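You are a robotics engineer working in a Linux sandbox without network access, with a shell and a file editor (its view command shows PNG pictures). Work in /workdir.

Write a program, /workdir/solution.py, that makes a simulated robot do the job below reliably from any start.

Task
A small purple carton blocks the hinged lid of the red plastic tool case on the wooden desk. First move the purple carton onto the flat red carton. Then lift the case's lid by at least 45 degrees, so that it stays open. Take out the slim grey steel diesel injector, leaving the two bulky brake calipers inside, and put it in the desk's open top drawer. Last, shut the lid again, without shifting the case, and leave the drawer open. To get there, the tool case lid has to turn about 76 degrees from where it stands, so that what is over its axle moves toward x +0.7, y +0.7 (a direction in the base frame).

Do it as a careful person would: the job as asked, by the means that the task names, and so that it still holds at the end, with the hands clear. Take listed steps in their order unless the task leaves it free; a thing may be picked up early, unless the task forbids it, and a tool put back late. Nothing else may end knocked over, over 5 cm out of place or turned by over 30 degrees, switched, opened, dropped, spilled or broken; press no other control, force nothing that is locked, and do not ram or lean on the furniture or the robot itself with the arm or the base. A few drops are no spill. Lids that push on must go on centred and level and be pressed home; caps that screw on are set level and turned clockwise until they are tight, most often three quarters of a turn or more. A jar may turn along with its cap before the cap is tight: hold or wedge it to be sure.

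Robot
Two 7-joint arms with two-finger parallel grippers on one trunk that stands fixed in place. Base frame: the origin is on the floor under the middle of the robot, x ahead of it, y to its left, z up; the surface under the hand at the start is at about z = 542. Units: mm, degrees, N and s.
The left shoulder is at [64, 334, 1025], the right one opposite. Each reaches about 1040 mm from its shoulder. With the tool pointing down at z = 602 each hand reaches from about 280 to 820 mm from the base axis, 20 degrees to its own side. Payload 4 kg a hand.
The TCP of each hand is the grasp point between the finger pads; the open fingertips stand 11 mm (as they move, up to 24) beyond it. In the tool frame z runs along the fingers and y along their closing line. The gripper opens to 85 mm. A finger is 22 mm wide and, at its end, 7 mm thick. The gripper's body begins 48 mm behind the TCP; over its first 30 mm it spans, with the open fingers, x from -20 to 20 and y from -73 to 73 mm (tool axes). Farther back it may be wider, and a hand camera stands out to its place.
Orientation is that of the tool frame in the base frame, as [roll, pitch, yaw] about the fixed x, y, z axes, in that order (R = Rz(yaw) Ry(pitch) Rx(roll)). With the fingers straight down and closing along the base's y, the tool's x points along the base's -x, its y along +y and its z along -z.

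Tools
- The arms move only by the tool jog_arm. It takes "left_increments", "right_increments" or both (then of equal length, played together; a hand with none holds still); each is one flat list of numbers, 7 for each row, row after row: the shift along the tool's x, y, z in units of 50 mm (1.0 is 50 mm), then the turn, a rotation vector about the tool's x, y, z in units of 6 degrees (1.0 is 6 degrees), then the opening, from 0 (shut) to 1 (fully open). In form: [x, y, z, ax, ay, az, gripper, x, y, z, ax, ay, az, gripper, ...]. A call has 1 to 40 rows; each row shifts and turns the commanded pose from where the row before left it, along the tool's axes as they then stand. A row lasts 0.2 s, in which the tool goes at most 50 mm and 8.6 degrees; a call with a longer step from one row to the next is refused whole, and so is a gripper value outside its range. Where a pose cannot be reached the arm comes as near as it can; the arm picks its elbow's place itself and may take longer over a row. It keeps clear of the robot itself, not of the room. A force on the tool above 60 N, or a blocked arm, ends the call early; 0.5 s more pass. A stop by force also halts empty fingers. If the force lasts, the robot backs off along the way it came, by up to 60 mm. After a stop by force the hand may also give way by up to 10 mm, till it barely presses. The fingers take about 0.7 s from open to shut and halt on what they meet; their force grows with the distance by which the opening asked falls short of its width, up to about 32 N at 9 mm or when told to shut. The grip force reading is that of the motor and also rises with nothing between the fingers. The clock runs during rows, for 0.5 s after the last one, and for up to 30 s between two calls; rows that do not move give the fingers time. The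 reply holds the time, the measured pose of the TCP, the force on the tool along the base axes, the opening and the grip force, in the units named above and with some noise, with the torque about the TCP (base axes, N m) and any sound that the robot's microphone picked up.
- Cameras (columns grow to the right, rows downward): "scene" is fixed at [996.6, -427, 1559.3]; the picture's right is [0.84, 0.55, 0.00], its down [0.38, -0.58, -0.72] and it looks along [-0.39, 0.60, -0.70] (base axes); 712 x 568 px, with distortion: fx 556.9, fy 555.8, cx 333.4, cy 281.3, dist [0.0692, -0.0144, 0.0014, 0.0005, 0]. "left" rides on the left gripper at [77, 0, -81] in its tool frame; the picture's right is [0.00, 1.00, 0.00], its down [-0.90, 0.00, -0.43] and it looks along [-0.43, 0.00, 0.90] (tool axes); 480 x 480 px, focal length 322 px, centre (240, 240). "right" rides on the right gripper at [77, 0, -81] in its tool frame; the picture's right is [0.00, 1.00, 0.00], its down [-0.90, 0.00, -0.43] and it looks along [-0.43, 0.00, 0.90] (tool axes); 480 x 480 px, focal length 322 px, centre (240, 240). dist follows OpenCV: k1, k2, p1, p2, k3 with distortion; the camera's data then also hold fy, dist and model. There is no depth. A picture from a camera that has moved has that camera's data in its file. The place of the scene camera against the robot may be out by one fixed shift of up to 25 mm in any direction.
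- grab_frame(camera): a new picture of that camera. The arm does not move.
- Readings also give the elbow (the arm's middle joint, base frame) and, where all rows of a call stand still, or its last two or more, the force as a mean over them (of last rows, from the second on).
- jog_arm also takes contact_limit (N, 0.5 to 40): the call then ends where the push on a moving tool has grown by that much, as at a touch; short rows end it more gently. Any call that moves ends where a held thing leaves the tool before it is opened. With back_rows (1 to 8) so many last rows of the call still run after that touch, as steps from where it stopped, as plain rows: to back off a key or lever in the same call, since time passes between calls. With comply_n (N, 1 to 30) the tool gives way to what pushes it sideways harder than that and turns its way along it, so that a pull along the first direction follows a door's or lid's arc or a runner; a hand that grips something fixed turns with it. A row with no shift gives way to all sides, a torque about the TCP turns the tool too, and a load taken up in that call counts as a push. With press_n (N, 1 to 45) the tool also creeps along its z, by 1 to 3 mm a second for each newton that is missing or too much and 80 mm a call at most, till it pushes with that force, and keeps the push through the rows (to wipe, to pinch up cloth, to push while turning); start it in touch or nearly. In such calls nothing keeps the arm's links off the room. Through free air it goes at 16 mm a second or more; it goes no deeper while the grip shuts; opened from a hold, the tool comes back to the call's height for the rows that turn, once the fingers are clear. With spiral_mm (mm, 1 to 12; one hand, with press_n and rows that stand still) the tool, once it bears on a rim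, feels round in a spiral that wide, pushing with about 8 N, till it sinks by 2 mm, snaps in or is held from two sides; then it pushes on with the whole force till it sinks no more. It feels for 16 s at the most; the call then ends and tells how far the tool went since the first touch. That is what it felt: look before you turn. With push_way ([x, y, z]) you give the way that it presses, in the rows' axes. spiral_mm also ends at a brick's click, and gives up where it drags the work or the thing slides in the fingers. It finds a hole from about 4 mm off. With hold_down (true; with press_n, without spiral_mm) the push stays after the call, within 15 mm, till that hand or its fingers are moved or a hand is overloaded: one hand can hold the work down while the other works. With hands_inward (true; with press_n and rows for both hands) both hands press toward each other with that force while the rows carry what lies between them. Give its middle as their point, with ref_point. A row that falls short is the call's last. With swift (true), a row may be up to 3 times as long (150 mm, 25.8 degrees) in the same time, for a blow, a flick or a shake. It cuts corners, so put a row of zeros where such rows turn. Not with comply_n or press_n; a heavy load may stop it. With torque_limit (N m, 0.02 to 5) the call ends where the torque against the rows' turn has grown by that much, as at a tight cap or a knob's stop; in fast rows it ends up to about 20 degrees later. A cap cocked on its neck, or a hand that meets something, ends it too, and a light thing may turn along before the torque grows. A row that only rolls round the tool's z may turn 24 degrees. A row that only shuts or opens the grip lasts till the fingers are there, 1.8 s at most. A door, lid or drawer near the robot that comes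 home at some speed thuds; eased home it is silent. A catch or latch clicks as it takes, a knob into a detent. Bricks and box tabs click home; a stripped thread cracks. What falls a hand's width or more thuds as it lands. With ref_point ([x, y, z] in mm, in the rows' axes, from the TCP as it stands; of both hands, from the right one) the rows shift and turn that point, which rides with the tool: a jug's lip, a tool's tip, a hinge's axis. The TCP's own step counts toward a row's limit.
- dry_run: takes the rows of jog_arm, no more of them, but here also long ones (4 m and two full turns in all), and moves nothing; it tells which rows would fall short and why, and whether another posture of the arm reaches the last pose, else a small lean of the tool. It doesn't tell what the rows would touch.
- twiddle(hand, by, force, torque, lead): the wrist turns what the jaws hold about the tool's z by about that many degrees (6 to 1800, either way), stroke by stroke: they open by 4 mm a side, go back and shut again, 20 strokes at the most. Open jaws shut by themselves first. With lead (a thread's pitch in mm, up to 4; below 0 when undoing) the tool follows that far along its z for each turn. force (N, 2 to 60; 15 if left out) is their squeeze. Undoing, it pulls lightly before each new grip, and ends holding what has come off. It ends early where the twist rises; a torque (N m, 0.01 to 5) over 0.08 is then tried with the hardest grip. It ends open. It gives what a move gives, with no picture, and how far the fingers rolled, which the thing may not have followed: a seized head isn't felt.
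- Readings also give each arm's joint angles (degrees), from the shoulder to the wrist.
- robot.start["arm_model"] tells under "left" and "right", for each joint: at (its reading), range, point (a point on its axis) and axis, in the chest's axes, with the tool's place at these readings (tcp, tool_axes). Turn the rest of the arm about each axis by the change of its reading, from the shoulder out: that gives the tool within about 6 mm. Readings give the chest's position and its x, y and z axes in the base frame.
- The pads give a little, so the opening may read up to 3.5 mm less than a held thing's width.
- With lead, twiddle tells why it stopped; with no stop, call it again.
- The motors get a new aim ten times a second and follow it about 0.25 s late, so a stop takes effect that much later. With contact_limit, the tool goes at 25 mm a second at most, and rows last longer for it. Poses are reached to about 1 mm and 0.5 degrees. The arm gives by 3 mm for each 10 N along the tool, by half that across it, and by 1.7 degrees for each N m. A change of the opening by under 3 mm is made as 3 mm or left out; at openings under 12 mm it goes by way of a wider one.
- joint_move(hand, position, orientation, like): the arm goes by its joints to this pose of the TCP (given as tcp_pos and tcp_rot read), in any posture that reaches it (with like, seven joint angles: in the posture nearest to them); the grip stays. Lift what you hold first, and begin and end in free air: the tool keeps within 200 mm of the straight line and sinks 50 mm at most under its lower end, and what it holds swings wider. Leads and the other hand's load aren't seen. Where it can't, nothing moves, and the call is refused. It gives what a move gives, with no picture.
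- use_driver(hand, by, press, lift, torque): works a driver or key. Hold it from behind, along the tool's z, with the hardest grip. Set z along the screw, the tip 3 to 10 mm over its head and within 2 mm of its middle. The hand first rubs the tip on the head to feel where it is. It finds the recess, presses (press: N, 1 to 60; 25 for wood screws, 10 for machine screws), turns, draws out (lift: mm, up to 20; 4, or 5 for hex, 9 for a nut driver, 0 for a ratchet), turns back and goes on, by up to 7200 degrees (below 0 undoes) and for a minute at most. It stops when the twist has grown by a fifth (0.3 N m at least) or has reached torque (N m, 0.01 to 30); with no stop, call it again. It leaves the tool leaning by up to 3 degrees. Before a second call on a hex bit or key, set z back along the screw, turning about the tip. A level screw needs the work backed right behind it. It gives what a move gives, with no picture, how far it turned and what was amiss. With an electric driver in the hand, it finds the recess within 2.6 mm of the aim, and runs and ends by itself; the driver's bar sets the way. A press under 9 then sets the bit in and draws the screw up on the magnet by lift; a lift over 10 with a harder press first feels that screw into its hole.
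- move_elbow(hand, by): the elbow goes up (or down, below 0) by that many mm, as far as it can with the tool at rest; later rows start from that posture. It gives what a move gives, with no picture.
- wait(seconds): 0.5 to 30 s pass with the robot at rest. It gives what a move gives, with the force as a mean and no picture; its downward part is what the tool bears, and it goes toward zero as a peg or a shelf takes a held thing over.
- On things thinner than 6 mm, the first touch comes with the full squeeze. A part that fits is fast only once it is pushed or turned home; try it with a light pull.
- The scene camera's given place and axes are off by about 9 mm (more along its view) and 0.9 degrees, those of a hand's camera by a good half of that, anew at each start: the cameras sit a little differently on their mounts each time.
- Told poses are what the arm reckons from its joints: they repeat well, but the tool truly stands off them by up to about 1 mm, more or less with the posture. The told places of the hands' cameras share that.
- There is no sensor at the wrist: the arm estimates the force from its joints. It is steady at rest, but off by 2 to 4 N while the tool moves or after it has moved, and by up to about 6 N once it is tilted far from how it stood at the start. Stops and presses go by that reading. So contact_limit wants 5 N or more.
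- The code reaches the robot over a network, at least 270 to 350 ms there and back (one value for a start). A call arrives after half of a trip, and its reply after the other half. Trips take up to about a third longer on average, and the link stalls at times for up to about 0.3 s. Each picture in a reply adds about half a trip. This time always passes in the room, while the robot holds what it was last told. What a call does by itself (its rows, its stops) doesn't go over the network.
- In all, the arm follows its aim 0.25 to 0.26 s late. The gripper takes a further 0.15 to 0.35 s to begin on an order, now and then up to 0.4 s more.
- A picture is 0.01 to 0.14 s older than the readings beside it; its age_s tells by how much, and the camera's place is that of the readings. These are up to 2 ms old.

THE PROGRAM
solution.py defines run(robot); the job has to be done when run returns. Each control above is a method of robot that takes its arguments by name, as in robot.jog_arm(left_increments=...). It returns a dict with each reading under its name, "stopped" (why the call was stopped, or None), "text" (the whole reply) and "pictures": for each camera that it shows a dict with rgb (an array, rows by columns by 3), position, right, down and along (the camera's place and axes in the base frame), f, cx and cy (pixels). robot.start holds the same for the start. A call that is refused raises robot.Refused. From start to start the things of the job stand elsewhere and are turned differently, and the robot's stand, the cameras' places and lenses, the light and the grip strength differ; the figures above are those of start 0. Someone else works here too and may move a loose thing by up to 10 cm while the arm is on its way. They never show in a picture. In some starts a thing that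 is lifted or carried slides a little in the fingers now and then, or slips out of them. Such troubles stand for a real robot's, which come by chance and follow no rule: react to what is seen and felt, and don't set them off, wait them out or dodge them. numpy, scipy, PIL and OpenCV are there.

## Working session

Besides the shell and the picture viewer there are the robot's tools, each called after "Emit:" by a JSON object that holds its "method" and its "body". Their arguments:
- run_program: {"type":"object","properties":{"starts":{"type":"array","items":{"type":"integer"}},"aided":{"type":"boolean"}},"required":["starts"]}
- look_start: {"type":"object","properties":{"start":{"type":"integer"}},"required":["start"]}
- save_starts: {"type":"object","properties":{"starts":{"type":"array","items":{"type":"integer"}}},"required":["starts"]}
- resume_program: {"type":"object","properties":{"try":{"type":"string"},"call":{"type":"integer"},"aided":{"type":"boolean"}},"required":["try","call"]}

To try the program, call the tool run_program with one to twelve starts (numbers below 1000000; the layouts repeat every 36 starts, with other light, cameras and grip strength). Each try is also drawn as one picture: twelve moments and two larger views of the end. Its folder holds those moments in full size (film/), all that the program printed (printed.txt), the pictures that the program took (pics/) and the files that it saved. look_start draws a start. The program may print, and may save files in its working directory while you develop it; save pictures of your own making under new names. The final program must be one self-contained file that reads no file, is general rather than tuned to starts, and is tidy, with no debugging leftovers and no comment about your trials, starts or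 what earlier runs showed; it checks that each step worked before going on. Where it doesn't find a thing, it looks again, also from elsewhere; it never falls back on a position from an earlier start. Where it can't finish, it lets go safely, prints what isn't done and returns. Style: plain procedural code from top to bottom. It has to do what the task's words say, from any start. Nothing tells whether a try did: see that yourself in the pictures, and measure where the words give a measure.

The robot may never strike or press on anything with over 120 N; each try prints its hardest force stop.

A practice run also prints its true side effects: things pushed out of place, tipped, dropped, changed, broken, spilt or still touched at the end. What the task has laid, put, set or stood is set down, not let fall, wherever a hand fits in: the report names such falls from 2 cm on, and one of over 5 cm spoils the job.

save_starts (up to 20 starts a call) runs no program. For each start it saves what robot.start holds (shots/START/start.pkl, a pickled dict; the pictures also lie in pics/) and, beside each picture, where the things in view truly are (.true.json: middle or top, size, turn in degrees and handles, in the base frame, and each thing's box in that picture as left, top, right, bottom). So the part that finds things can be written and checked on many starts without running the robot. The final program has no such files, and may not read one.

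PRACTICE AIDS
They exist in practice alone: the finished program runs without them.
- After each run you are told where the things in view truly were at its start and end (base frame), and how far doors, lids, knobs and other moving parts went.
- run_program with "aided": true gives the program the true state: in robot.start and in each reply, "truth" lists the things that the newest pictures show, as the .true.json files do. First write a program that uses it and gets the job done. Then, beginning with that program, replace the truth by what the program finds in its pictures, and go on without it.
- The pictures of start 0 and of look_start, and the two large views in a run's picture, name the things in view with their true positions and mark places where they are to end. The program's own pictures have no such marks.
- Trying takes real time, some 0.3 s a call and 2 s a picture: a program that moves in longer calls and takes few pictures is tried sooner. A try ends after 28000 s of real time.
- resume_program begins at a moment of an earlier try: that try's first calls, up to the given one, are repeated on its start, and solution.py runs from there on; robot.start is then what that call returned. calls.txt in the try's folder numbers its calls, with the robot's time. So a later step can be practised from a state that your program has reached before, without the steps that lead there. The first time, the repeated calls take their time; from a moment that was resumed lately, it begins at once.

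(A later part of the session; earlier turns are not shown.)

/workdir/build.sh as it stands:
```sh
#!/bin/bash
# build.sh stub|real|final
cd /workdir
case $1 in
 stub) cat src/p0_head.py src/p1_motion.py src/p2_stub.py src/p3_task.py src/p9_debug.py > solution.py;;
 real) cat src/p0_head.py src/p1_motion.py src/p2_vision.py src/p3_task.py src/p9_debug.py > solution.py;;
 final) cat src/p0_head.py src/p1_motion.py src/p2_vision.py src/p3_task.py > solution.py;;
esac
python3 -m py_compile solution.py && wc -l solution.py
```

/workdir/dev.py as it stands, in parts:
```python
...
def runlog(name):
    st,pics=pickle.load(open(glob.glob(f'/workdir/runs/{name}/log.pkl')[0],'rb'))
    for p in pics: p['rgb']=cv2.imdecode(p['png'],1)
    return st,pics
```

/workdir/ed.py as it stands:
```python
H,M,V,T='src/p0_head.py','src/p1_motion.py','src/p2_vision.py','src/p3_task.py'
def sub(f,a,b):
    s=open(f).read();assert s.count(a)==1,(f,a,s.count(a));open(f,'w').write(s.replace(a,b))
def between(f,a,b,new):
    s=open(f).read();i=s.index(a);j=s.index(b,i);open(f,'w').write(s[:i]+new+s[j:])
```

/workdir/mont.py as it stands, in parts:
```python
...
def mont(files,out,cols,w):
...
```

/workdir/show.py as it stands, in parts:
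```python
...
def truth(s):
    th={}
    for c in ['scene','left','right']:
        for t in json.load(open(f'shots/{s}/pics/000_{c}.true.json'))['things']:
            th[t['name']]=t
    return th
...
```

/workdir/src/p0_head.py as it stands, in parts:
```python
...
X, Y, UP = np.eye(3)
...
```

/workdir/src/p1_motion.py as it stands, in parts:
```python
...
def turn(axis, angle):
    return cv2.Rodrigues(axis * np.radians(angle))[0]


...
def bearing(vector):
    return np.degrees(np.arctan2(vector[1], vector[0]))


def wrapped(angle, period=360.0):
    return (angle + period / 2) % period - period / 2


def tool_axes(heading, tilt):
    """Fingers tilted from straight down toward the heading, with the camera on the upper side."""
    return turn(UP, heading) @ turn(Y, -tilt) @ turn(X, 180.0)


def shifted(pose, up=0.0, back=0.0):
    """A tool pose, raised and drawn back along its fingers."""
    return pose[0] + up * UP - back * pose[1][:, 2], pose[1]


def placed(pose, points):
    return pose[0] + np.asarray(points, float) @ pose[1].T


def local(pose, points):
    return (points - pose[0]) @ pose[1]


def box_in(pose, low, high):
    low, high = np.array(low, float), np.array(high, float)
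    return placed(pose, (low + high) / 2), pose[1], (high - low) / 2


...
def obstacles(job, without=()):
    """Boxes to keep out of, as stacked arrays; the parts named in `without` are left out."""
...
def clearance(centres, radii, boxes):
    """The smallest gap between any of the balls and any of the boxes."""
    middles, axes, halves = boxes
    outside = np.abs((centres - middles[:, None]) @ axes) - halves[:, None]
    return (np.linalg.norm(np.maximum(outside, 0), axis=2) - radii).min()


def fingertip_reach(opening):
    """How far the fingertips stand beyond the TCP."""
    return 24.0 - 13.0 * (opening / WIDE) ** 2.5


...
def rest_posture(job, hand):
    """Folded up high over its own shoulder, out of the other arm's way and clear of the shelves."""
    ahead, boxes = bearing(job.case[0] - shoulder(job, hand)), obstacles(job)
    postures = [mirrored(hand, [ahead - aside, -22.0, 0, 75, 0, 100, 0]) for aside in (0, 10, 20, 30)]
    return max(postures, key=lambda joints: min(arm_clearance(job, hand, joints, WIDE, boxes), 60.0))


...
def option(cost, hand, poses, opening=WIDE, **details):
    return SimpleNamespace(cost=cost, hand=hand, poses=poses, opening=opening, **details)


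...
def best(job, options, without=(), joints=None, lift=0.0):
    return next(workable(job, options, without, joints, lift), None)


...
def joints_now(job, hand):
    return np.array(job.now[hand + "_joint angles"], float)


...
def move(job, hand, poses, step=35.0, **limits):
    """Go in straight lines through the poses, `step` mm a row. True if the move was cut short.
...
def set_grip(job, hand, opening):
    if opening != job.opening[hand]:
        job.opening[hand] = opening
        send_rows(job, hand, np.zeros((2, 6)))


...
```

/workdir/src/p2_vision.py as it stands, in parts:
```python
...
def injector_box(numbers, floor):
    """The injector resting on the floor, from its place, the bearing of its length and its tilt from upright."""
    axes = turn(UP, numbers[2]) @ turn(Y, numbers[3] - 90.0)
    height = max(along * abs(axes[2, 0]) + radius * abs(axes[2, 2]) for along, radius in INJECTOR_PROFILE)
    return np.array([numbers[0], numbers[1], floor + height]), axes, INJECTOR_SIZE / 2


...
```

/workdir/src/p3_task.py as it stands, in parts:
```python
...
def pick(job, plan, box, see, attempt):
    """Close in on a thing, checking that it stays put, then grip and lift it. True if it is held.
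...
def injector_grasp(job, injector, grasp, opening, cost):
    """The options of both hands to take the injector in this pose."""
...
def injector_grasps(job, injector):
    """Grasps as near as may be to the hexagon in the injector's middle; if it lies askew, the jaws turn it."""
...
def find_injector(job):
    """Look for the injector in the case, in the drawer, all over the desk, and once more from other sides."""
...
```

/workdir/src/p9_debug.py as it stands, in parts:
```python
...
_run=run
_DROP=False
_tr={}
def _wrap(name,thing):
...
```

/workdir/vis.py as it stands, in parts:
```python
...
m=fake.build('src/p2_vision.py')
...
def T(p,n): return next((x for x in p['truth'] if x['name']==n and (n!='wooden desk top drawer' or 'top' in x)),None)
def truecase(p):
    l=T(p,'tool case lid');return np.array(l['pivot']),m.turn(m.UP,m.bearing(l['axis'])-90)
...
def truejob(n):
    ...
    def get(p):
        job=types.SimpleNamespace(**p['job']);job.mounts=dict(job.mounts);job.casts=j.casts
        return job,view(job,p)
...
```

```bash
cd /workdir && export OMP_NUM_THREADS=1 && cat dbg3.py | head -40; cat src/p2_stub.py; cat > t_path.py <<'E'
from vis import *
def cal(job):
    job.calipers=[m.box_in((m.placed(job.case,(x,y,0))*[1,1,0]+[0,0,m.CASE_FLOOR],job.case[1]),*part) for x,y in ((-75,68),(-85,-73)) for part in m.CALIPER_PARTS]
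def room(job):
    r=[]
    for x in np.arange(40-job.drawer_out,0,20):
        for y in np.arange(m.DRAWER_RIGHT+40,m.DRAWER_LEFT-39,20):
            r.append((m.placed(job.desk,(x,y,m.DRAWER_FLOOR)),min(x+job.drawer_out,y-m.DRAWER_RIGHT,m.DRAWER_LEFT-y)))
    return r
if __name__=='__main__':
  for n in range(36):
    job=truejob(n);job.lid=76.;cal(job)
    inj=m.injector_box((*m.placed(job.case,(-195,30,0))[:2],0,0),m.CASE_FLOOR)
    print(n,'inj',m.local(job.desk,inj[0])[:2].round(),'red',m.local(job.desk,job.red[0])[:2].round(),'case',m.local(job.desk,job.case[0])[:2].round())
E
python3 t_path.py
```

```text
import sys,numpy as np,time
from fake import *
m=build()
class Done(Exception):pass
def plan_injector(job,inj,room):
    t=time.time()
    for x,y in [(-215,30),(-200,30),(-185,30),(-170,30),(-185,80),(-190,-40)]:
        row=[]
        for yaw in range(0,180,15):
            b=(m.placed(job.case,(x,y,-41.5)),job.case[1]@m.turn(m.UP,yaw),np.array([40,12.5,12.5]))
            p=m.best(job,m.injector_grasps(job,b));row.append(' -- ' if p is None else '%s%3d'%(p.hand[0],p.cost))
        print('  ',x,y,*row)
    print(time.time()-t)
    raise Done
m.plan_injector=plan_injector
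for n in map(int,sys.argv[1:]):
    print(n)
    try:m.run(Fake(m,n))
    except Done: pass
def picture(job,hand): return {t['name']:t for t in job.robot.grab_frame(camera=hand)['truth']}
def _case(t): l=t['tool case lid'];return np.array(l['pivot']),turn(UP,bearing(l['axis'])-90)
def see_desk(job,v): A=_case(v[0])[1];return np.array(v[0]['wooden desk top drawer']['top'])*[1,1,0]+A@[18,235,0],A
def see_drawer(job,v): return 216.
def see_case(job,v): return _case(v[0])
def fit_mount(job,h,v): job.mounts[h]=0;return True
def see_lid(job,v): return v['tool case lid']['now']
def _b(t,s): return np.array(t['centre'],float),turn(UP,t['yaw']),s/2
def see_purple(job,v,near=None): return _b(v['box of stem seals'],PURPLE_SIZE)
def see_red(job,v): return _b(v['box of piston rings'],RED_SIZE)
def red_in_place(job,v): return True
def see_calipers(job,v): return [box_in((placed(job.case,(*c,-54)),job.case[1]),*p) for c in((-75,68),(-85,-73)) for p in CALIPER_PARTS]
def blobs(a,b): return [1]
def injector_clue(*a): return 1
def floor_under(job, point):
    x, y, _ = local(job.case, point)
    if point[2] < DRAWER_RIM: return DRAWER_FLOOR
    return CASE_FLOOR if -CASE_DEPTH < x < 0 and abs(y) < CASE_HALF_WIDTH else DESK_TOP
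def see_injector(job,v,floor):
    c=np.array(v[0]['diesel injector']['centre'])
    return (c,turn(Y,-90.),INJECTOR_SIZE/2) if floor_under(job,c)==floor else None
def follow_injector(job,v,near): return near
def see_drawer_room(job,v): return [(placed(job.desk,(x,y,DRAWER_FLOOR)),90-np.hypot(x+50,y+160)) for x in range(-116,0,20) for y in range(-223,-100,20)]
0 inj [ 166. -411.] red [ 223. -154.] case [ 361. -441.]
1 inj [ 114. -361.] red [103. -60.] case [ 309. -391.]
2 inj [ 215. -411.] red [ 178. -120.] case [ 410. -441.]
3 inj [ 115. -491.] red [  82. -248.] case [ 310. -521.]
4 inj [ 233. -411.] red [ 151. -164.] case [ 428. -441.]
5 inj [ 210. -411.] red [ 169. -181.] case [ 405. -441.]
6 inj [ 114. -447.] red [ 123. -197.] case [ 309. -477.]
7 inj [ 114. -374.] red [ 167. -164.] case [ 309. -404.]
8 inj [ 198. -411.] red [ 199. -171.] case [ 393. -441.]
9 inj [  86. -411.] red [  80. -153.] case [ 281. -441.]
10 inj [ 154. -411.] red [  77. -173.] case [ 349. -441.]
11 inj [ 221. -411.] red [ 196. -123.] case [ 416. -441.]
12 inj [ 115. -380.] red [ 70. -69.] case [ 310. -410.]
13 inj [  75. -411.] red [  55. -120.] case [ 270. -441.]
14 inj [ 148. -411.] red [  46. -177.] case [ 343. -441.]
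15 inj [ 242. -411.] red [ 169. -135.] case [ 437. -441.]
16 inj [ 114. -481.] red [148. -65.] case [ 309. -511.]
17 inj [  74. -411.] red [ 85. -93.] case [ 269. -441.]
18 inj [  71. -411.] red [ 140. -152.] case [ 266. -441.]
19 inj [ 165. -410.] red [ 138. -151.] case [ 360. -440.]
20 inj [ 114. -469.] red [  71. -220.] case [ 309. -499.]
21 inj [ 214. -411.] red [121. -67.] case [ 409. -441.]
22 inj [ 114. -380.] red [  75. -179.] case [ 309. -410.]
23 inj [ 247. -411.] red [ 208. -118.] case [ 442. -441.]
24 inj [ 203. -411.] red [  53. -125.] case [ 398. -441.]
25 inj [  55. -411.] red [ 44. -97.] case [ 250. -441.]
26 inj [ 147. -411.] red [  96. -107.] case [ 342. -441.]
27 inj [ 115. -496.] red [ 181. -269.] case [ 310. -526.]
28 inj [ 249. -411.] red [ 162. -112.] case [ 444. -441.]
29 inj [ 199. -411.] red [ 101. -221.] case [ 394. -441.]
30 inj [ 170. -411.] red [ 135. -143.] case [ 365. -441.]
31 inj [ 211. -411.] red [ 176. -120.] case [ 406. -441.]
32 inj [ 114. -501.] red [ 68. -62.] case [ 309. -531.]
33 inj [ 161. -411.] red [ 182. -154.] case [ 356. -441.]
34 inj [ 115. -361.] red [  84. -102.] case [ 310. -391.]
35 inj [ 114. -491.] red [ 138. -251.] case [ 309. -521.]
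```

```bash
cd /workdir && export OMP_NUM_THREADS=1 && cat > t_path2.py <<'E'
from vis import *
import re
for d in sorted(glob.glob('runs/014_*')+glob.glob('runs/020_*')):
    r=d[5:]
    try: st,pics=runlog(r)
    except Exception as e: continue
    job=types.SimpleNamespace(**pics[-1]['job'])
    L=[l for l in open(d+'/printed.txt') if 'move_injector' in l and ('carry' in l or 'pick' in l) and ' jog ' in l]
    P=[np.array(re.search(r'\[([^\]]*)\]',l).group(1).split(),float) for l in L]
    k=[i for i,l in enumerate(L) if 'carry' in l]
    if not k: continue
    a,b=m.local(job.desk,P[k[0]-1]),m.local(job.desk,P[k[0]])
    t=a[0]/(a[0]-b[0]);w=np.linspace(a,b,100)
    pu=m.local(job.desk,job.purple[0])
    print(r,a.round(),b.round(),'edge y %.0f'%(a[1]+t*(b[1]-a[1])),'purple',pu.round(),'dist %.0f'%np.linalg.norm((w-pu)[:,:2],axis=1).min())
E
python3 t_path2.py
```

```text
014_start103 [ 218. -407.  865.] [ -75. -164.  865.] edge y -226 purple [ 183. -115.  800.] dist 202
014_start107 [ 126. -492.  866.] [ -57. -187.  864.] edge y -282 purple [ 150. -254.  800.] dist 143
014_start75 [ 120. -491.  864.] [  77. -419.  865.] edge y -290 purple [  85. -249.  800.] dist 171
014_start78 [ 124. -447.  865.] [ -69. -184.  864.] edge y -279 purple [ 133. -196.  800.] dist 156
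014_start80 [ 205. -407.  865.] [ -90. -184.  863.] edge y -252 purple [ 202. -166.  800.] dist 190
014_start84 [ 112. -377.  865.] [ -80. -165.  864.] edge y -253 purple [ 80. -64. 800.] dist 187
014_start85 [  80. -412.  864.] [ -73. -161.  865.] edge y -281 purple [  65. -124.  800.] dist 137
014_start86 [ 155. -411.  866.] [ -73. -204.  865.] edge y -270 purple [  54. -178.  800.] dist 104
014_start88 [ 127. -481.  865.] [ -74. -203.  865.] edge y -305 purple [153. -63. 800.] dist 265
020_start101 [ 209. -407.  865.] [ -51. -185.  865.] edge y -228 purple [ 108. -220.  800.] dist 77
020_start118 [ 163. -409.  866.] [ -78. -184.  865.] edge y -256 purple [  83. -171.  800.] dist 119
020_start124 [ 122. -483.  865.] [ -61. -185.  865.] edge y -285 purple [157. -65. 800.] dist 249
020_start130 [ 124. -379.  865.] [ -63. -186.  866.] edge y -251 purple [  81. -179.  800.] dist 109
020_start131 [ 257. -409.  865.] [ -50. -165.  866.] edge y -205 purple [ 214. -111.  800.] dist 207
020_start134 [ 154. -412.  865.] [ -61. -166.  865.] edge y -236 purple [ 104. -108.  800.] dist 163
020_start136 [ 253. -403.  879.] [ -77. -178.  880.] edge y -231 purple [ 166. -108.  800.] dist 195
020_start143 [ 121. -489.  865.] [ -73. -181.  866.] edge y -297 purple [ 147. -246.  800.] dist 152
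020_start147 [ 123. -487.  866.] [ -62. -186.  864.] edge y -287 purple [  89. -246.  800.] dist 98
020_start157 [  72. -407.  865.] [ -79. -185.  864.] edge y -301 purple [  61. -114.  800.] dist 155
020_start79 [ 123. -371.  866.] [ -52. -164.  864.] edge y -226 purple [ 175. -159.  800.] dist 177
020_start81 [  95. -407.  865.] [ -68. -183.  865.] edge y -276 purple [  89. -150.  800.] dist 146
```

```bash
cd /workdir && export OMP_NUM_THREADS=1 && python3 - <<'E'
from vis import *
for n in range(0,36):
    th=truth(n)
    ks=[k for k in th if 'caliper' in k]
    if ks: print(n,[ (m.local(truecase({'truth':list(th.values())}),np.array(th[k]['centre'])).round(),th[k]['yaw']) for k in ks])
for d in sorted(glob.glob('runs/014_*')+glob.glob('runs/020_*')):
    st,pics=runlog(d[5:])
    for p in pics:
        c=[t for t in p['truth'] if 'caliper' in t['name']]
        if len(c)==2 and T(p,'tool case lid'):
            case=truecase(p);print(d,[(m.local(case,np.array(t['centre'])).round().tolist(),round(m.wrapped(t['yaw']-m.bearing(case[1][:,0])))) for t in c]);break
E
ls runs | grep -E "start(37|46)$"
```

```text
0 [(array([-214.,  770.,  158.]), -44.0)]
1 [(array([-163.,  720.,  158.]), -44.0)]
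2 [(array([-264.,  770.,  158.]), -89.0)]
3 [(array([-163.,  699.,  158.]), -45.0)]
4 [(array([-281.,  770.,  158.]), -89.0)]
5 [(array([-257.,  619.,  158.]), -45.0)]
6 [(array([-163.,  806.,  158.]), -89.0)]
7 [(array([-163.,  733.,  158.]), -44.0)]
8 [(array([-246.,  770.,  158.]), -89.0)]
9 [(array([-135.,  770.,  158.]), -44.0)]
10 [(array([-202.,  770.,  158.]), -89.0)]
11 [(array([-269.,  770.,  158.]), -44.0)]
12 [(array([-163.,  588.,  158.]), -45.0)]
13 [(array([-123.,  619.,  158.]), -45.0)]
14 [(array([-196.,  770.,  158.]), -44.0)]
15 [(array([-290.,  619.,  158.]), -45.0)]
16 [(array([-162.,  689.,  158.]), -45.0)]
17 [(array([-122.,  619.,  158.]), -45.0)]
18 [(array([-118.,  619.,  158.]), -45.0)]
19 [(array([-213.,  619.,  158.]), -45.0)]
20 [(array([-163.,  828.,  158.]), -89.0)]
21 [(array([-262.,  619.,  158.]), -45.0)]
22 [(array([-163.,  739.,  158.]), -44.0)]
23 [(array([-294.,  619.,  158.]), -45.0)]
24 [(array([-251.,  770.,  158.]), -44.0)]
25 [(array([-103.,  619.,  158.]), -45.0)]
26 [(array([-195.,  771.,  158.]), -44.0)]
27 [(array([-163.,  704.,  158.]), -45.0)]
28 [(array([-296.,  770.,  158.]), -44.0)]
29 [(array([-248.,  770.,  158.]), -44.0)]
30 [(array([-218.,  619.,  158.]), -45.0)]
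31 [(array([-260.,  770.,  158.]), -89.0)]
32 [(array([-163.,  860.,  158.]), -44.0)]
33 [(array([-209.,  771.,  158.]), -44.0)]
34 [(array([-163.,  719.,  158.]), -44.0)]
35 [(array([-163.,  851.,  158.]), -44.0)]
runs/014_start101 [([-247.0, 619.0, 158.0], -90), ([-246.0, 618.0, -62.0], -87)]
runs/014_start103 [([-260.0, 619.0, 158.0], -90), ([-260.0, 770.0, 158.0], -89)]
runs/014_start107 [([-163.0, 700.0, 158.0], -90), ([-161.0, 699.0, -62.0], -87)]
runs/014_start75 [([-86.0, -73.0, -17.0], 0), ([-76.0, 67.0, -17.0], 0)]
runs/014_start78 [([-163.0, 655.0, 158.0], -90), ([-162.0, 654.0, -62.0], -87)]
runs/014_start79 [([-163.0, 583.0, 158.0], -90), ([-163.0, 733.0, 158.0], -89)]
runs/014_start80 [([-246.0, 619.0, 158.0], -90), ([-246.0, 770.0, 158.0], -89)]
runs/014_start81 [([-134.0, 619.0, 158.0], -90), ([-135.0, 770.0, 158.0], -89)]
runs/014_start84 [([-163.0, 588.0, 158.0], -90), ([-163.0, 587.0, -62.0], -87)]
runs/014_start85 [([-123.0, 619.0, 158.0], -90), ([-122.0, 618.0, -62.0], -87)]
runs/014_start86 [([-195.0, 619.0, 158.0], -90), ([-195.0, 618.0, -62.0], -87)]
runs/014_start88 [([-162.0, 689.0, 158.0], -90), ([-163.0, 840.0, 158.0], -89)]
runs/020_start101 [([-247.0, 619.0, 158.0], -90), ([-246.0, 618.0, -62.0], -87)]
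runs/020_start118 [([-202.0, 619.0, 158.0], -90), ([-202.0, 770.0, 158.0], -89)]
runs/020_start124 [([-85.0, -72.0, -17.0], 0), ([-75.0, 68.0, -17.0], 0)]
runs/020_start130 [([-163.0, 588.0, 158.0], -90), ([-163.0, 739.0, 158.0], -89)]
runs/020_start131 [([-294.0, 619.0, 158.0], -90), ([-294.0, 618.0, -62.0], -87)]
runs/020_start134 [([-195.0, 619.0, 158.0], -90), ([-194.0, 618.0, -62.0], -87)]
runs/020_start136 [([-296.0, 619.0, 158.0], -90), ([-296.0, 770.0, 158.0], -89)]
runs/020_start143 [([-163.0, 700.0, 158.0], -90), ([-161.0, 699.0, -62.0], -87)]
runs/020_start147 [([-86.0, -73.0, -17.0], 0), ([-76.0, 67.0, -17.0], 0)]
runs/020_start157 [([-123.0, 619.0, 158.0], -90), ([-122.0, 618.0, -62.0], -87)]
runs/020_start79 [([-163.0, 583.0, 158.0], -90), ([-163.0, 733.0, 158.0], -89)]
runs/020_start81 [([-134.0, 619.0, 158.0], -90), ([-135.0, 770.0, 158.0], -89)]
012_start37
012_start46
```

```bash
cd /workdir && export OMP_NUM_THREADS=1 && python3 - <<'E'
from vis import *
for r in ('012_start37','012_start46'):
    st,pics=runlog(r)
    for p in pics:
        t=T(p,'diesel injector')
        if t and T(p,'tool case lid'):
            case=truecase(p);print(r,p['n'],p['tag'][:50],m.local(case,np.array(t['centre'])).round(),round(m.wrapped(t['yaw']+90-m.bearing(case[1][:,0]),180)),t.get('tilt'))
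E
python3 - <<'E'
import sys,cv2
sys.path.insert(0,'/workdir')
from dev import *
ims=[]
for r in ('012_start37','012_start46','020_start130'):
    st,pics=runlog(r)
    P=[p for p in pics if 'find_injector' in p['tag']]
    for p in P[:1]+P[-2:]: ims.append(p['rgb'][...,::-1].copy())
mont(ims,'/tmp/m.png',3,1440)
E
```

```text
012_start37 46 open_lid:676>measure_lid:478>look_at:400 [-195.   30.  -14.] -90 0
012_start37 51 move_injector:800>find_injector:790>look_at:400 [-195.   30.  -14.] -90 0
012_start37 55 move_injector:805>pick:522 [-195.   30.  -14.] -90 0
012_start37 57 move_injector:805>pick:526 [-195.   30.  -14.] -90 0
012_start37 64 move_injector:806>find_injector:790>look_at:400 [-200.   86.  -41.] -46 90
012_start37 69 move_injector:805>pick:519>calibrate:451 [-200.   86.  -41.] -46 90
012_start37 71 move_injector:805>pick:519>calibrate:454 [-200.   86.  -41.] -46 90
012_start37 73 move_injector:805>pick:519>calibrate:454 [-200.   86.  -41.] -46 90
012_start37 77 move_injector:805>pick:522 [-200.   86.  -41.] -46 90
012_start37 85 move_injector:806>find_injector:790>look_at:400 [-200.   84.  -41.] -46 90
012_start37 92 move_injector:805>pick:522 [-200.   84.  -41.] -46 90
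012_start37 100 move_injector:806>find_injector:790>look_at:400 [-200.   84.  -41.] -47 90
012_start37 104 move_injector:805>pick:522 [-200.   84.  -41.] -47 90
012_start37 106 move_injector:805>pick:526 [-199.   83.  -41.] -33 90
012_start37 110 move_injector:806>find_injector:790>look_at:400 [-199.   83.  -41.] -33 90
012_start37 116 move_injector:805>pick:522 [-199.   83.  -41.] -33 90
012_start37 123 move_injector:806>find_injector:790>look_at:400 [-200.   83.  -41.] -34 90
012_start37 129 move_injector:805>pick:522 [-200.   83.  -41.] -34 90
012_start37 136 move_injector:806>find_injector:790>look_at:400 [-200.   83.  -41.] -34 90
012_start37 142 move_injector:805>pick:522 [-200.   83.  -41.] -34 90
012_start37 149 move_injector:806>find_injector:790>look_at:400 [-199.   82.  -41.] -34 90
012_start37 155 move_injector:805>pick:522 [-199.   82.  -41.] -34 90
012_start37 162 move_injector:806>find_injector:790>look_at:400 [-199.   82.  -41.] -34 90
012_start37 165 shut_lid:729>measure_lid:478>look_at:400 [-199.   82.  -41.] -34 90
012_start37 184 shut_lid:732>lower_lid:703>measure_lid:478>look_at [-199.   82.  -41.] -34 90
012_start37 194 measure_lid:478>look_at:400 [-199.   82.  -41.] -34 90
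012_start46 46 open_lid:676>measure_lid:478>look_at:400 [-195.   30.  -14.] -90 0
012_start46 55 move_injector:800>find_injector:790>look_at:400 [-195.   30.  -14.] -90 0
012_start46 59 move_injector:805>pick:522 [-195.   30.  -14.] -90 0
012_start46 61 move_injector:805>pick:526 [-195.   30.  -14.] -90 0
012_start46 68 move_injector:814>find_injector:790>look_at:400 [-170.   64.  -32.] 50 72
012_start46 72 move_injector:805>pick:522 [-170.   64.  -32.] 50 72
012_start46 74 move_injector:805>pick:526 [-170.   64.  -32.] 50 72
012_start46 89 move_injector:814>find_injector:790>look_at:400 [-387.  225. -244.] -29 90
```

View /tmp/m.png

```text
read_image /tmp/m.png failed: ret.returncode=1, ret.stderr=b'convert: the picture is 4320x4320 pixels; each side may be at most 4096\n'
```

```bash
cd /workdir && python3 -c "
import cv2
im=cv2.imread('/tmp/m.png');cv2.imwrite('/tmp/m.png',cv2.resize(im,(1350,1350),interpolation=cv2.INTER_AREA))"
```

```text
(no output)
```

View /tmp/m.png

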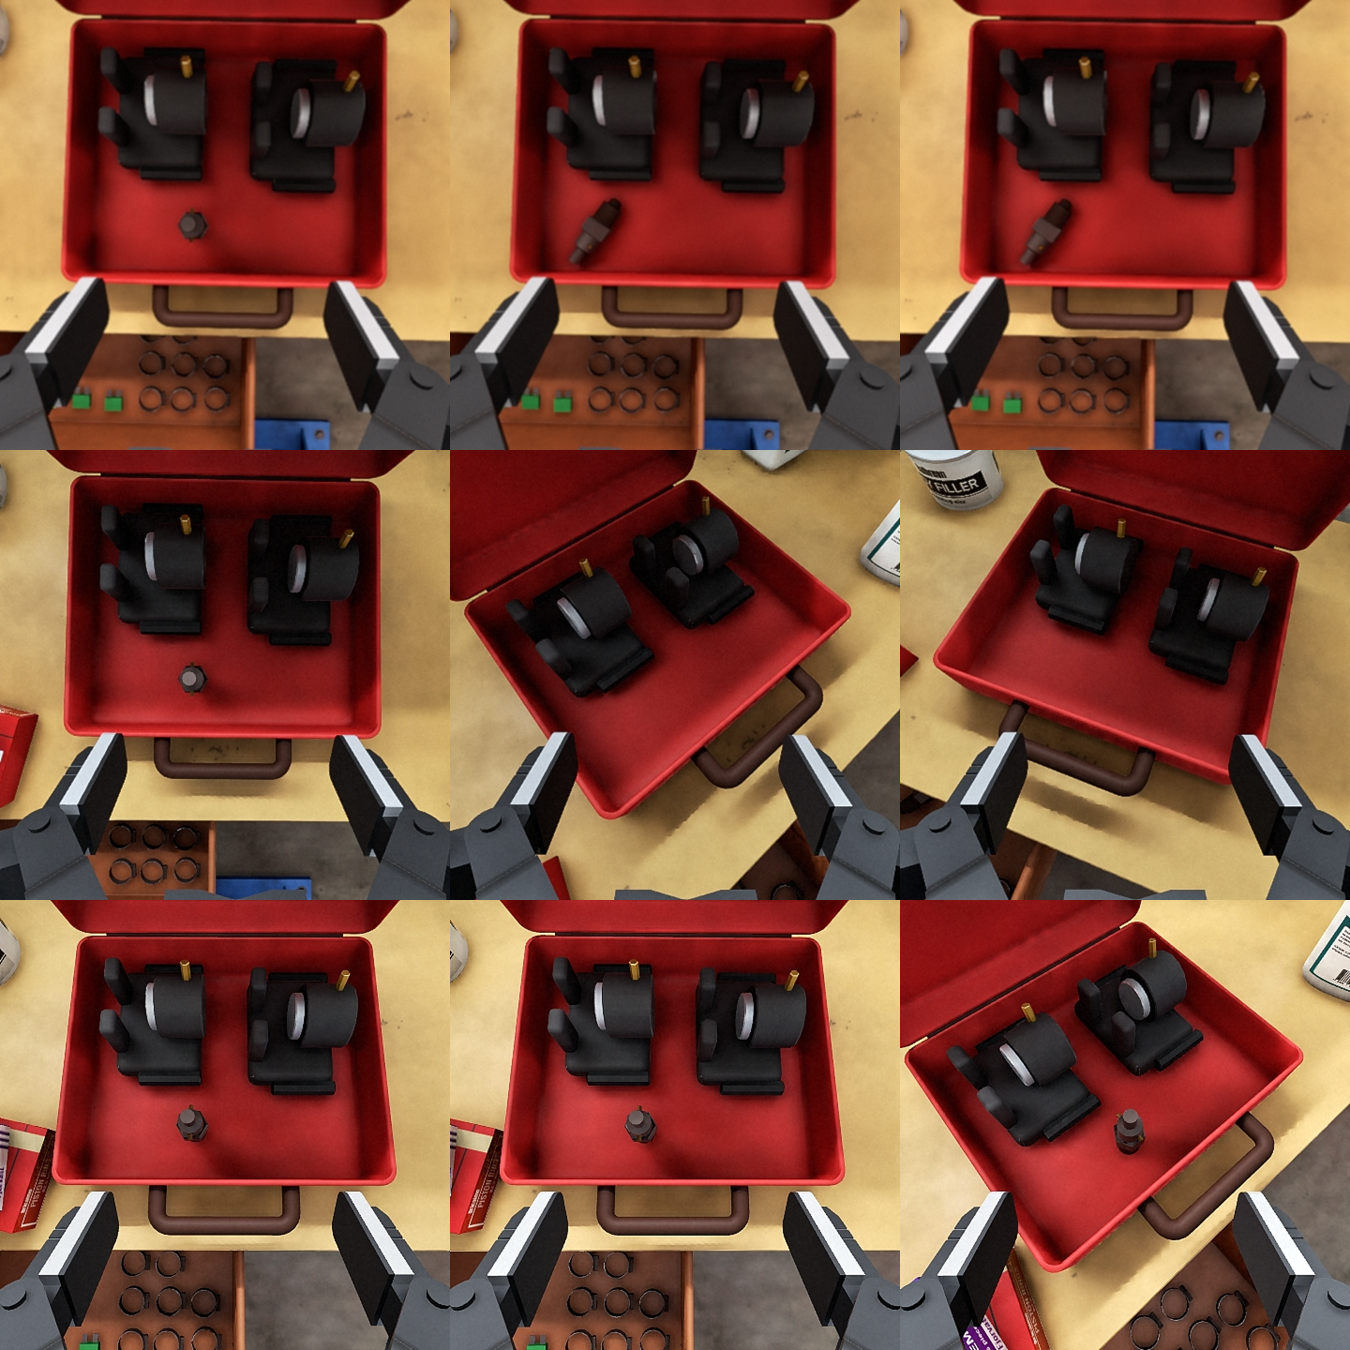

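```bash
cd /workdir && export OMP_NUM_THREADS=1 && cat > t_lying.py <<'E'
from t_path import *
def samples(n,k):
    rng=np.random.default_rng(n);job=truejob(n);job.lid=76.;cal(job)
    job.now=dict(job.now)
    for h in m.HANDS: job.now[h+'_joint angles']=m.rest_posture(job,h)
    boxes=m.obstacles(job);out=[]
    while len(out)<k:
        th=rng.uniform(0,360);c=np.array([-195,35,0])+rng.normal(0,10,3)*[1,1,0]+rng.uniform(30,60)*m.turn(m.UP,th)[:,0]
        yaw=th+rng.normal(0,25)
        b=m.injector_box((*m.placed(job.case,c)[:2],yaw+m.bearing(job.case[1][:,0]),90.),m.CASE_FLOOR)
        if m.clearance(m.placed(b,[(x,0,0) for x in(-34,-20,0,20,34)])+m.UP,np.array([6,11,13,11,6]),boxes)>0 and c[0]>-240: out.append((b,c[:2].round(),round(m.wrapped(yaw,180))))
    return job,out
if __name__=='__main__':
  ok=tot=0
  for n in map(int,sys.argv[2:]):
    job,S=samples(n,int(sys.argv[1]));t=time.time();print(n,end=': ')
    for b,c,yaw in S:
        p=m.best(job,m.injector_grasps(job,b));tot+=1;ok+=p is not None
        print('%d,%d,%d'%(*c,yaw),'--' if p is None else '%s%d'%(p.hand[0],p.cost),end=' | ')
    print('%.0fs'%(time.time()-t),flush=True)
  print(ok,tot)
E
(python3 t_lying.py 5 $(seq 0 17) > /tmp/a.txt &) ; python3 t_lying.py 5 $(seq 18 35) > /tmp/b.txt; sleep 20; cat /tmp/a.txt /tmp/b.txt
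```

```text
0: -200,81,-63 l26 | -214,-9,77 -- | -218,17,83 -- | -210,71,-76 -- | -167,88,89 -- | 0s
1: -213,60,-69 -- | -185,78,-82 l4 | -180,25,-8 r8 | -208,87,81 -- | -172,19,-71 l3 | 0s
2: -204,79,-57 r35 | -169,81,60 r33 | -201,86,77 -- | -179,93,80 r11 | -184,-11,-28 r3 | 0s
3: -192,56,25 r12 | -210,-2,58 -- | -223,-27,-79 -- | -163,5,-39 r9 | -164,-8,-29 r7 | 0s
4: -182,73,61 r9 | -204,-22,77 r45 | -166,24,-31 r16 | -193,69,-68 r19 | -200,11,21 r6 | 0s
5: -198,3,-67 -- | -217,54,-52 -- | -211,-32,60 -- | -204,0,65 l17 | -194,-4,-52 l32 | 0s
6: -193,11,38 r9 | -218,-12,53 r36 | -177,21,12 r6 | -187,-5,-50 r4 | -169,14,-29 r2 | 1s
7: -206,95,80 -- | -168,11,-52 l13 | -146,13,-32 l39 | -151,-5,-30 r18 | -226,54,-69 -- | 0s
8: -165,63,-77 -- | -192,85,84 -- | -204,91,84 -- | -209,-6,64 -- | -220,-22,75 -- | 0s
9: -164,-3,-15 r7 | -197,88,-14 r2 | -195,-14,-31 r3 | -189,16,-87 l4 | -181,-28,89 l9 | 0s
10: -159,15,-13 r15 | -207,-11,48 r13 | -194,65,-86 r25 | -222,68,-61 r47 | -191,77,74 r11 | 1s
11: -169,-16,-83 l28 | -199,5,69 l49 | -185,76,68 l21 | -190,14,-47 l21 | -178,91,47 l48 | 0s
12: -185,83,60 l7 | -223,8,74 -- | -192,99,-90 l4 | -192,-3,-81 l15 | -156,12,-59 -- | 0s
13: -204,20,-39 r27 | -197,100,-52 l16 | -202,-20,-84 -- | -187,-6,-80 l8 | -179,-2,-58 l9 | 0s
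14: -186,-7,73 l11 | -190,4,61 l26 | -211,11,44 l39 | -144,-1,-1 r26 | -185,-12,-54 l3 | 0s
15: -204,-23,56 -- | -197,-32,-49 -- | -185,12,75 l25 | -205,71,75 l40 | -193,82,-67 l27 | 0s
16: -158,15,-63 -- | -176,74,70 r56 | -181,63,65 r56 | -170,10,-32 r8 | -212,-18,75 -- | 0s
17: -171,-1,-55 l4 | -175,85,49 l20 | -175,-39,61 r56 | -203,69,40 l9 | -160,19,-57 r53 | 0s
64 90
18: -214,20,79 -- | -154,17,-46 l38 | -153,12,-11 r32 | -157,13,-57 r53 | -184,62,33 r26 | 0s
19: -220,58,-65 -- | -189,-15,-66 l19 | -190,-21,-88 l9 | -197,-9,62 l43 | -167,-6,-28 r13 | 0s
20: -191,90,89 r9 | -223,75,-71 r47 | -220,61,-60 r58 | -164,77,-88 -- | -195,-17,-44 r3 | 0s
21: -170,-31,81 l50 | -189,79,-75 l3 | -194,-22,-82 l59 | -193,66,-82 l28 | -139,-1,-31 r51 | 0s
22: -154,-7,-23 r17 | -179,101,-78 l4 | -170,2,-13 r13 | -186,5,-24 r24 | -215,88,-52 -- | 0s
23: -176,84,59 r60 | -204,-1,36 -- | -149,3,-25 l40 | -177,-2,84 l29 | -185,-18,-71 l8 | 0s
24: -214,64,-67 -- | -159,17,-44 l33 | -200,4,-62 -- | -164,12,-15 r12 | -193,-3,68 l37 | 0s
25: -179,55,81 l5 | -209,84,-60 -- | -168,65,80 r57 | -199,82,83 l38 | -185,-2,-73 l2 | 0s
26: -146,13,-53 -- | -145,8,-19 r36 | -195,29,54 l31 | -210,83,74 -- | -201,36,38 r35 | 0s
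27: -206,-10,67 l28 | -200,2,72 l16 | -178,-46,-87 l25 | -223,1,61 -- | -212,9,73 l56 | 0s
28: -175,7,-30 l31 | -178,11,-53 l36 | -192,20,-57 -- | -177,7,-24 l32 | -162,25,-74 -- | 0s
29: -214,-19,-75 -- | -185,76,62 l38 | -179,96,50 l48 | -169,70,80 -- | -212,80,-75 -- | 0s
30: -183,79,-36 l5 | -199,69,-53 l27 | -180,60,63 l19 | -183,93,23 r11 | -135,4,-13 r36 | 0s
31: -151,12,-28 r20 | -199,2,59 r12 | -176,-8,-52 r5 | -196,13,79 r15 | -181,70,81 r11 | 1s
32: -152,6,-3 r26 | -185,10,-81 l8 | -220,62,-62 -- | -186,-2,-80 l8 | -196,84,75 l10 | 0s
33: -187,16,75 l24 | -160,5,-62 l53 | -165,-7,-23 r12 | -217,-16,83 -- | -172,79,-88 l42 | 0s
34: -150,-2,-31 l6 | -199,-15,85 l38 | -213,74,-52 l58 | -137,10,-47 -- | -195,79,86 l17 | 1s
35: -205,75,-58 -- | -215,89,-42 -- | -164,81,-90 -- | -219,-6,53 -- | -199,73,42 r52 | 0s
67 90
```

```bash
cd /workdir && export OMP_NUM_THREADS=1 && cat > t_lying2.py <<'E'
from t_lying import *
from itertools import product
globals().update({k:v for k,v in vars(m).items() if k[0]!='_' and k not in('T',)})
def mk(skews,leans,maxsum,depths=(10,)):
  def g(job,injector):
    centre, length = injector[0], injector[1][:, 0]
    for end, skew, tilt, along,lean,depth in product((0, 180), skews, range(-10, 51, 10), (0, -12, 12, -24, 24),leans,depths):
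        if abs(along) + abs(skew) <= maxsum or not along:
            heading = bearing(length) + end + skew
            tips = turn(UP, heading) @ (tilt / 5, 0, 11 * abs(np.sin(np.radians(tilt))) - depth+abs(lean)/3)
            grasp = shifted((centre + along * length + tips, tool_axes(heading, 0)@turn(X,lean)@turn(Y,tilt)), back=fingertip_reach(20.0))
            yield from injector_grasp(job, injector, grasp, min(85,np.interp(abs(skew),(0,45,60),(40,67,85))), abs(tilt - 15) / 2 + abs(along) + abs(skew)+abs(lean))
  return g
V={'base':mk(range(-45,46,15),(0,),45),'s60':mk(range(-60,61,15),(0,),45),'s60b':mk(range(-60,61,15),(0,),60),'s60c':mk(range(-60,61,15),(0,),75),'s90':mk(range(-75,91,15),(0,),60),'lean':mk(range(-45,46,15),(0,-15,15),45),'both':mk(range(-60,61,15),(0,-15,15),60),'depth':mk(range(-60,61,15),(0,),60,(10,5))}
for k in sys.argv[1:]:
  ok=0;bad=[];t=time.process_time()
  for n in range(36):
    job,S=samples(n,5)
    for b,c,yaw in S:
        p=m.best(job,V[k](job,b));ok+=p is not None
        if p is None: bad.append('%d:%d,%d,%d'%(n,*c,yaw))
  print(k,ok,'%.1f'%((time.process_time()-t)/180),*(bad if len(bad)<32 else []),flush=True)
E
python3 t_lying2.py base s60 s60b s60c s90 depth > /tmp/a.txt & python3 t_lying2.py lean both > /tmp/b.txt; wait; cat /tmp/a.txt /tmp/b.txt
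```

```text
base 131 0.1
s60 139 0.1
s60b 146 0.1
s60c 152 0.1 0:-214,-9,77 0:-218,17,83 0:-210,71,-76 1:-213,60,-69 1:-208,87,81 3:-223,-27,-79 5:-217,54,-52 5:-211,-32,60 7:-206,95,80 8:-204,91,84 8:-220,-22,75 12:-223,8,74 13:-202,-20,-84 15:-204,-23,56 15:-197,-32,-49 16:-212,-18,75 18:-214,20,79 20:-164,77,-88 24:-214,64,-67 26:-210,83,74 27:-223,1,61 28:-192,20,-57 29:-214,-19,-75 29:-169,70,80 29:-212,80,-75 33:-217,-16,83 35:-164,81,-90 35:-219,-6,53
s90 150 0.1 0:-214,-9,77 0:-218,17,83 0:-210,71,-76 1:-213,60,-69 1:-208,87,81 3:-210,-2,58 3:-223,-27,-79 5:-198,3,-67 5:-217,54,-52 5:-211,-32,60 7:-206,95,80 8:-204,91,84 8:-220,-22,75 12:-223,8,74 15:-204,-23,56 15:-197,-32,-49 16:-212,-18,75 18:-214,20,79 22:-215,88,-52 24:-214,64,-67 26:-146,13,-53 26:-210,83,74 27:-223,1,61 28:-192,20,-57 29:-214,-19,-75 29:-212,80,-75 33:-217,-16,83 34:-137,10,-47 35:-205,75,-58 35:-219,-6,53
depth 156 0.2 0:-214,-9,77 0:-218,17,83 0:-210,71,-76 1:-213,60,-69 3:-223,-27,-79 5:-198,3,-67 5:-217,54,-52 5:-211,-32,60 7:-206,95,80 8:-204,91,84 8:-220,-22,75 12:-223,8,74 15:-204,-23,56 16:-212,-18,75 18:-214,20,79 22:-215,88,-52 24:-214,64,-67 26:-210,83,74 27:-223,1,61 29:-214,-19,-75 29:-212,80,-75 33:-217,-16,83 34:-137,10,-47 35:-219,-6,53
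lean 170 0.2 3:-223,-27,-79 7:-206,95,80 7:-226,54,-69 8:-192,85,84 8:-204,91,84 8:-209,-6,64 8:-220,-22,75 12:-223,8,74 29:-214,-19,-75 33:-217,-16,83
both 175 0.3 3:-223,-27,-79 7:-206,95,80 8:-220,-22,75 29:-214,-19,-75 33:-217,-16,83
```

```bash
cd /workdir && export OMP_NUM_THREADS=1 && cp -r src src_bak3 && python3 - <<'E'
from ed import *
between(T,"    for end, skew, tilt, along in product((0, 180)","def drawer_deliveries",'''    for end, skew, tilt, lean, along in product(
            (0, 180), range(-45, 46, 15), range(-10, 51, 10), range(-24, 25, 12), range(-24, 25, 12)):
        if abs(along) + abs(skew) <= 45:
            heading = bearing(length) + end + skew
            tips = turn(UP, heading) @ (tilt / 5, 0, 11 * abs(np.sin(np.radians(tilt))) + abs(lean) / 3 - 10)
            axes = tool_axes(heading, 0) @ turn(X, lean) @ turn(Y, tilt)
            grasp = shifted((centre + along * length + tips, axes), back=fingertip_reach(20.0))
            cost = abs(tilt - 15) / 2 + abs(along) + abs(skew) + lean ** 2 / 15
            yield from injector_grasp(job, injector, grasp, 40.0 + 0.6 * abs(skew), cost)


''')
E
python3 -c "
from vis import *
print(np.abs(m.tool_axes(30,20)-m.tool_axes(30,0)@m.turn(m.Y,20)).max())"
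python3 t_lying.py 5 $(seq 0 17) > /tmp/a.txt & python3 t_lying.py 5 $(seq 18 35) > /tmp/b.txt; wait; cat /tmp/a.txt /tmp/b.txt
```

```text
5.551115123125783e-17
0: -200,81,-63 l12 | -214,-9,77 l83 | -218,17,83 -- | -210,71,-76 l12 | -167,88,89 l27 | 2s
1: -213,60,-69 l24 | -185,78,-82 l4 | -180,25,-8 r8 | -208,87,81 l15 | -172,19,-71 l3 | 2s
2: -204,79,-57 r16 | -169,81,60 r19 | -201,86,77 r34 | -179,93,80 r11 | -184,-11,-28 r3 | 2s
3: -192,56,25 r12 | -210,-2,58 l45 | -223,-27,-79 -- | -163,5,-39 r9 | -164,-8,-29 r7 | 2s
4: -182,73,61 r9 | -204,-22,77 r45 | -166,24,-31 r13 | -193,69,-68 r17 | -200,11,21 r6 | 2s
5: -198,3,-67 l17 | -217,54,-52 l37 | -211,-32,60 l93 | -204,0,65 l46 | -194,-4,-52 l19 | 2s
6: -193,11,38 r9 | -218,-12,53 r36 | -177,21,12 r6 | -187,-5,-50 r4 | -169,14,-29 r2 | 2s
7: -206,95,80 l20 | -168,11,-52 l13 | -146,13,-32 r51 | -151,-5,-30 r18 | -226,54,-69 -- | 1s
8: -165,63,-77 r44 | -192,85,84 r63 | -204,91,84 -- | -209,-6,64 -- | -220,-22,75 -- | 1s
9: -164,-3,-15 r7 | -197,88,-14 r2 | -195,-14,-31 l16 | -189,16,-87 l4 | -181,-28,89 l9 | 2s
10: -159,15,-13 r12 | -207,-11,48 r13 | -194,65,-86 r18 | -222,68,-61 r45 | -191,77,74 r11 | 2s
11: -169,-16,-83 l19 | -199,5,69 l46 | -185,76,68 l17 | -190,14,-47 l19 | -178,91,47 l31 | 1s
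12: -185,83,60 l7 | -223,8,74 -- | -192,99,-90 l4 | -192,-3,-81 l12 | -156,12,-59 l29 | 2s
13: -204,20,-39 r13 | -197,100,-52 l16 | -202,-20,-84 l17 | -187,-6,-80 l8 | -179,-2,-58 l9 | 2s
14: -186,-7,73 l11 | -190,4,61 l17 | -211,11,44 l31 | -144,-1,-1 r26 | -185,-12,-54 l3 | 2s
15: -204,-23,56 l88 | -197,-32,-49 l31 | -185,12,75 l22 | -205,71,75 l46 | -193,82,-67 l12 | 1s
16: -158,15,-63 r40 | -176,74,70 l16 | -181,63,65 l17 | -170,10,-32 r8 | -212,-18,75 l89 | 2s
17: -171,-1,-55 l4 | -175,85,49 r18 | -175,-39,61 l46 | -203,69,40 l9 | -160,19,-57 l22 | 2s
83 90
18: -214,20,79 l43 | -154,17,-46 r39 | -153,12,-11 r32 | -157,13,-57 r40 | -184,62,33 r26 | 2s
19: -220,58,-65 l54 | -189,-15,-66 l23 | -190,-21,-88 l9 | -197,-9,62 l28 | -167,-6,-28 r13 | 2s
20: -191,90,89 r9 | -223,75,-71 r47 | -220,61,-60 r38 | -164,77,-88 r42 | -195,-17,-44 r3 | 2s
21: -170,-31,81 l45 | -189,79,-75 l3 | -194,-22,-82 l22 | -193,66,-82 l18 | -139,-1,-31 r48 | 1s
22: -154,-7,-23 r17 | -179,101,-78 l4 | -170,2,-13 r13 | -186,5,-24 r22 | -215,88,-52 l37 | 1s
23: -176,84,59 l18 | -204,-1,36 l61 | -149,3,-25 l40 | -177,-2,84 l21 | -185,-18,-71 l8 | 1s
24: -214,64,-67 l36 | -159,17,-44 l33 | -200,4,-62 l12 | -164,12,-15 r12 | -193,-3,68 l34 | 2s
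25: -179,55,81 l15 | -209,84,-60 l13 | -168,65,80 l29 | -199,82,83 l14 | -185,-2,-73 l2 | 2s
26: -146,13,-53 r62 | -145,8,-19 r36 | -195,29,54 l23 | -210,83,74 l40 | -201,36,38 l43 | 1s
27: -206,-10,67 l28 | -200,2,72 l16 | -178,-46,-87 l25 | -223,1,61 l73 | -212,9,73 l56 | 1s
28: -175,7,-30 l25 | -178,11,-53 l23 | -192,20,-57 l34 | -177,7,-24 l26 | -162,25,-74 l49 | 1s
29: -214,-19,-75 l63 | -185,76,62 l18 | -179,96,50 l33 | -169,70,80 l30 | -212,80,-75 l37 | 1s
30: -183,79,-36 l5 | -199,69,-53 l13 | -180,60,63 l17 | -183,93,23 r11 | -135,4,-13 r36 | 2s
31: -151,12,-28 r25 | -199,2,59 r12 | -176,-8,-52 r5 | -196,13,79 r15 | -181,70,81 r11 | 2s
32: -152,6,-3 r26 | -185,10,-81 l8 | -220,62,-62 l54 | -186,-2,-80 l8 | -196,84,75 l10 | 1s
33: -187,16,75 l24 | -160,5,-62 l17 | -165,-7,-23 r12 | -217,-16,83 -- | -172,79,-88 l28 | 1s
34: -150,-2,-31 l6 | -199,-15,85 l14 | -213,74,-52 l25 | -137,10,-47 r56 | -195,79,86 l14 | 2s
35: -205,75,-58 l13 | -215,89,-42 l39 | -164,81,-90 l39 | -219,-6,53 l52 | -199,73,42 l19 | 1s
89 90
```

```bash
cd /workdir && export OMP_NUM_THREADS=1 && python3 - <<'E'
from ed import *
sub('src/p9_debug.py',"_DROP=False\n",'''_DROP=True
_mi=move_injector
def move_injector(job):
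    # practice only: lay the injector over on purpose, to rehearse taking a lying one
    if _DROP and not hasattr(job,'laid'):
        job.laid=True
        rng=np.random.default_rng(int(abs(job.case[0][0])*1000))
        inj=find_injector(job);plan=best(job,injector_grasps(job,inj));h=plan.hand
        if pick(job,plan,inj,follow_injector,0):
            g,l=plan.poses[2:];opts=[]
            far=local(job.desk,inj[0])[0]>205
            for k in range(200):
                d=job.case[1]@(rng.normal(0,8,3)*[1,1,0]+([-135,105,0] if far else 0))
                R=turn(turn(UP,rng.uniform(0,360))[:,0],28.)@g[1]
                opts.append(option(10*k,h,[l,(l[0]+d,l[1]),(g[0]+d+25*UP,R),(l[0]+d,R)],70.))
            w=best(job,opts,(),joints_now(job,h))
            move(job,h,w.poses[1:3],step=15.);set_grip(job,h,70.);move(job,h,w.poses[3:],step=15.)
            print('LAID')
    _mi(job)
''')
E
./build.sh real
```

```text
1440 solution.py
```

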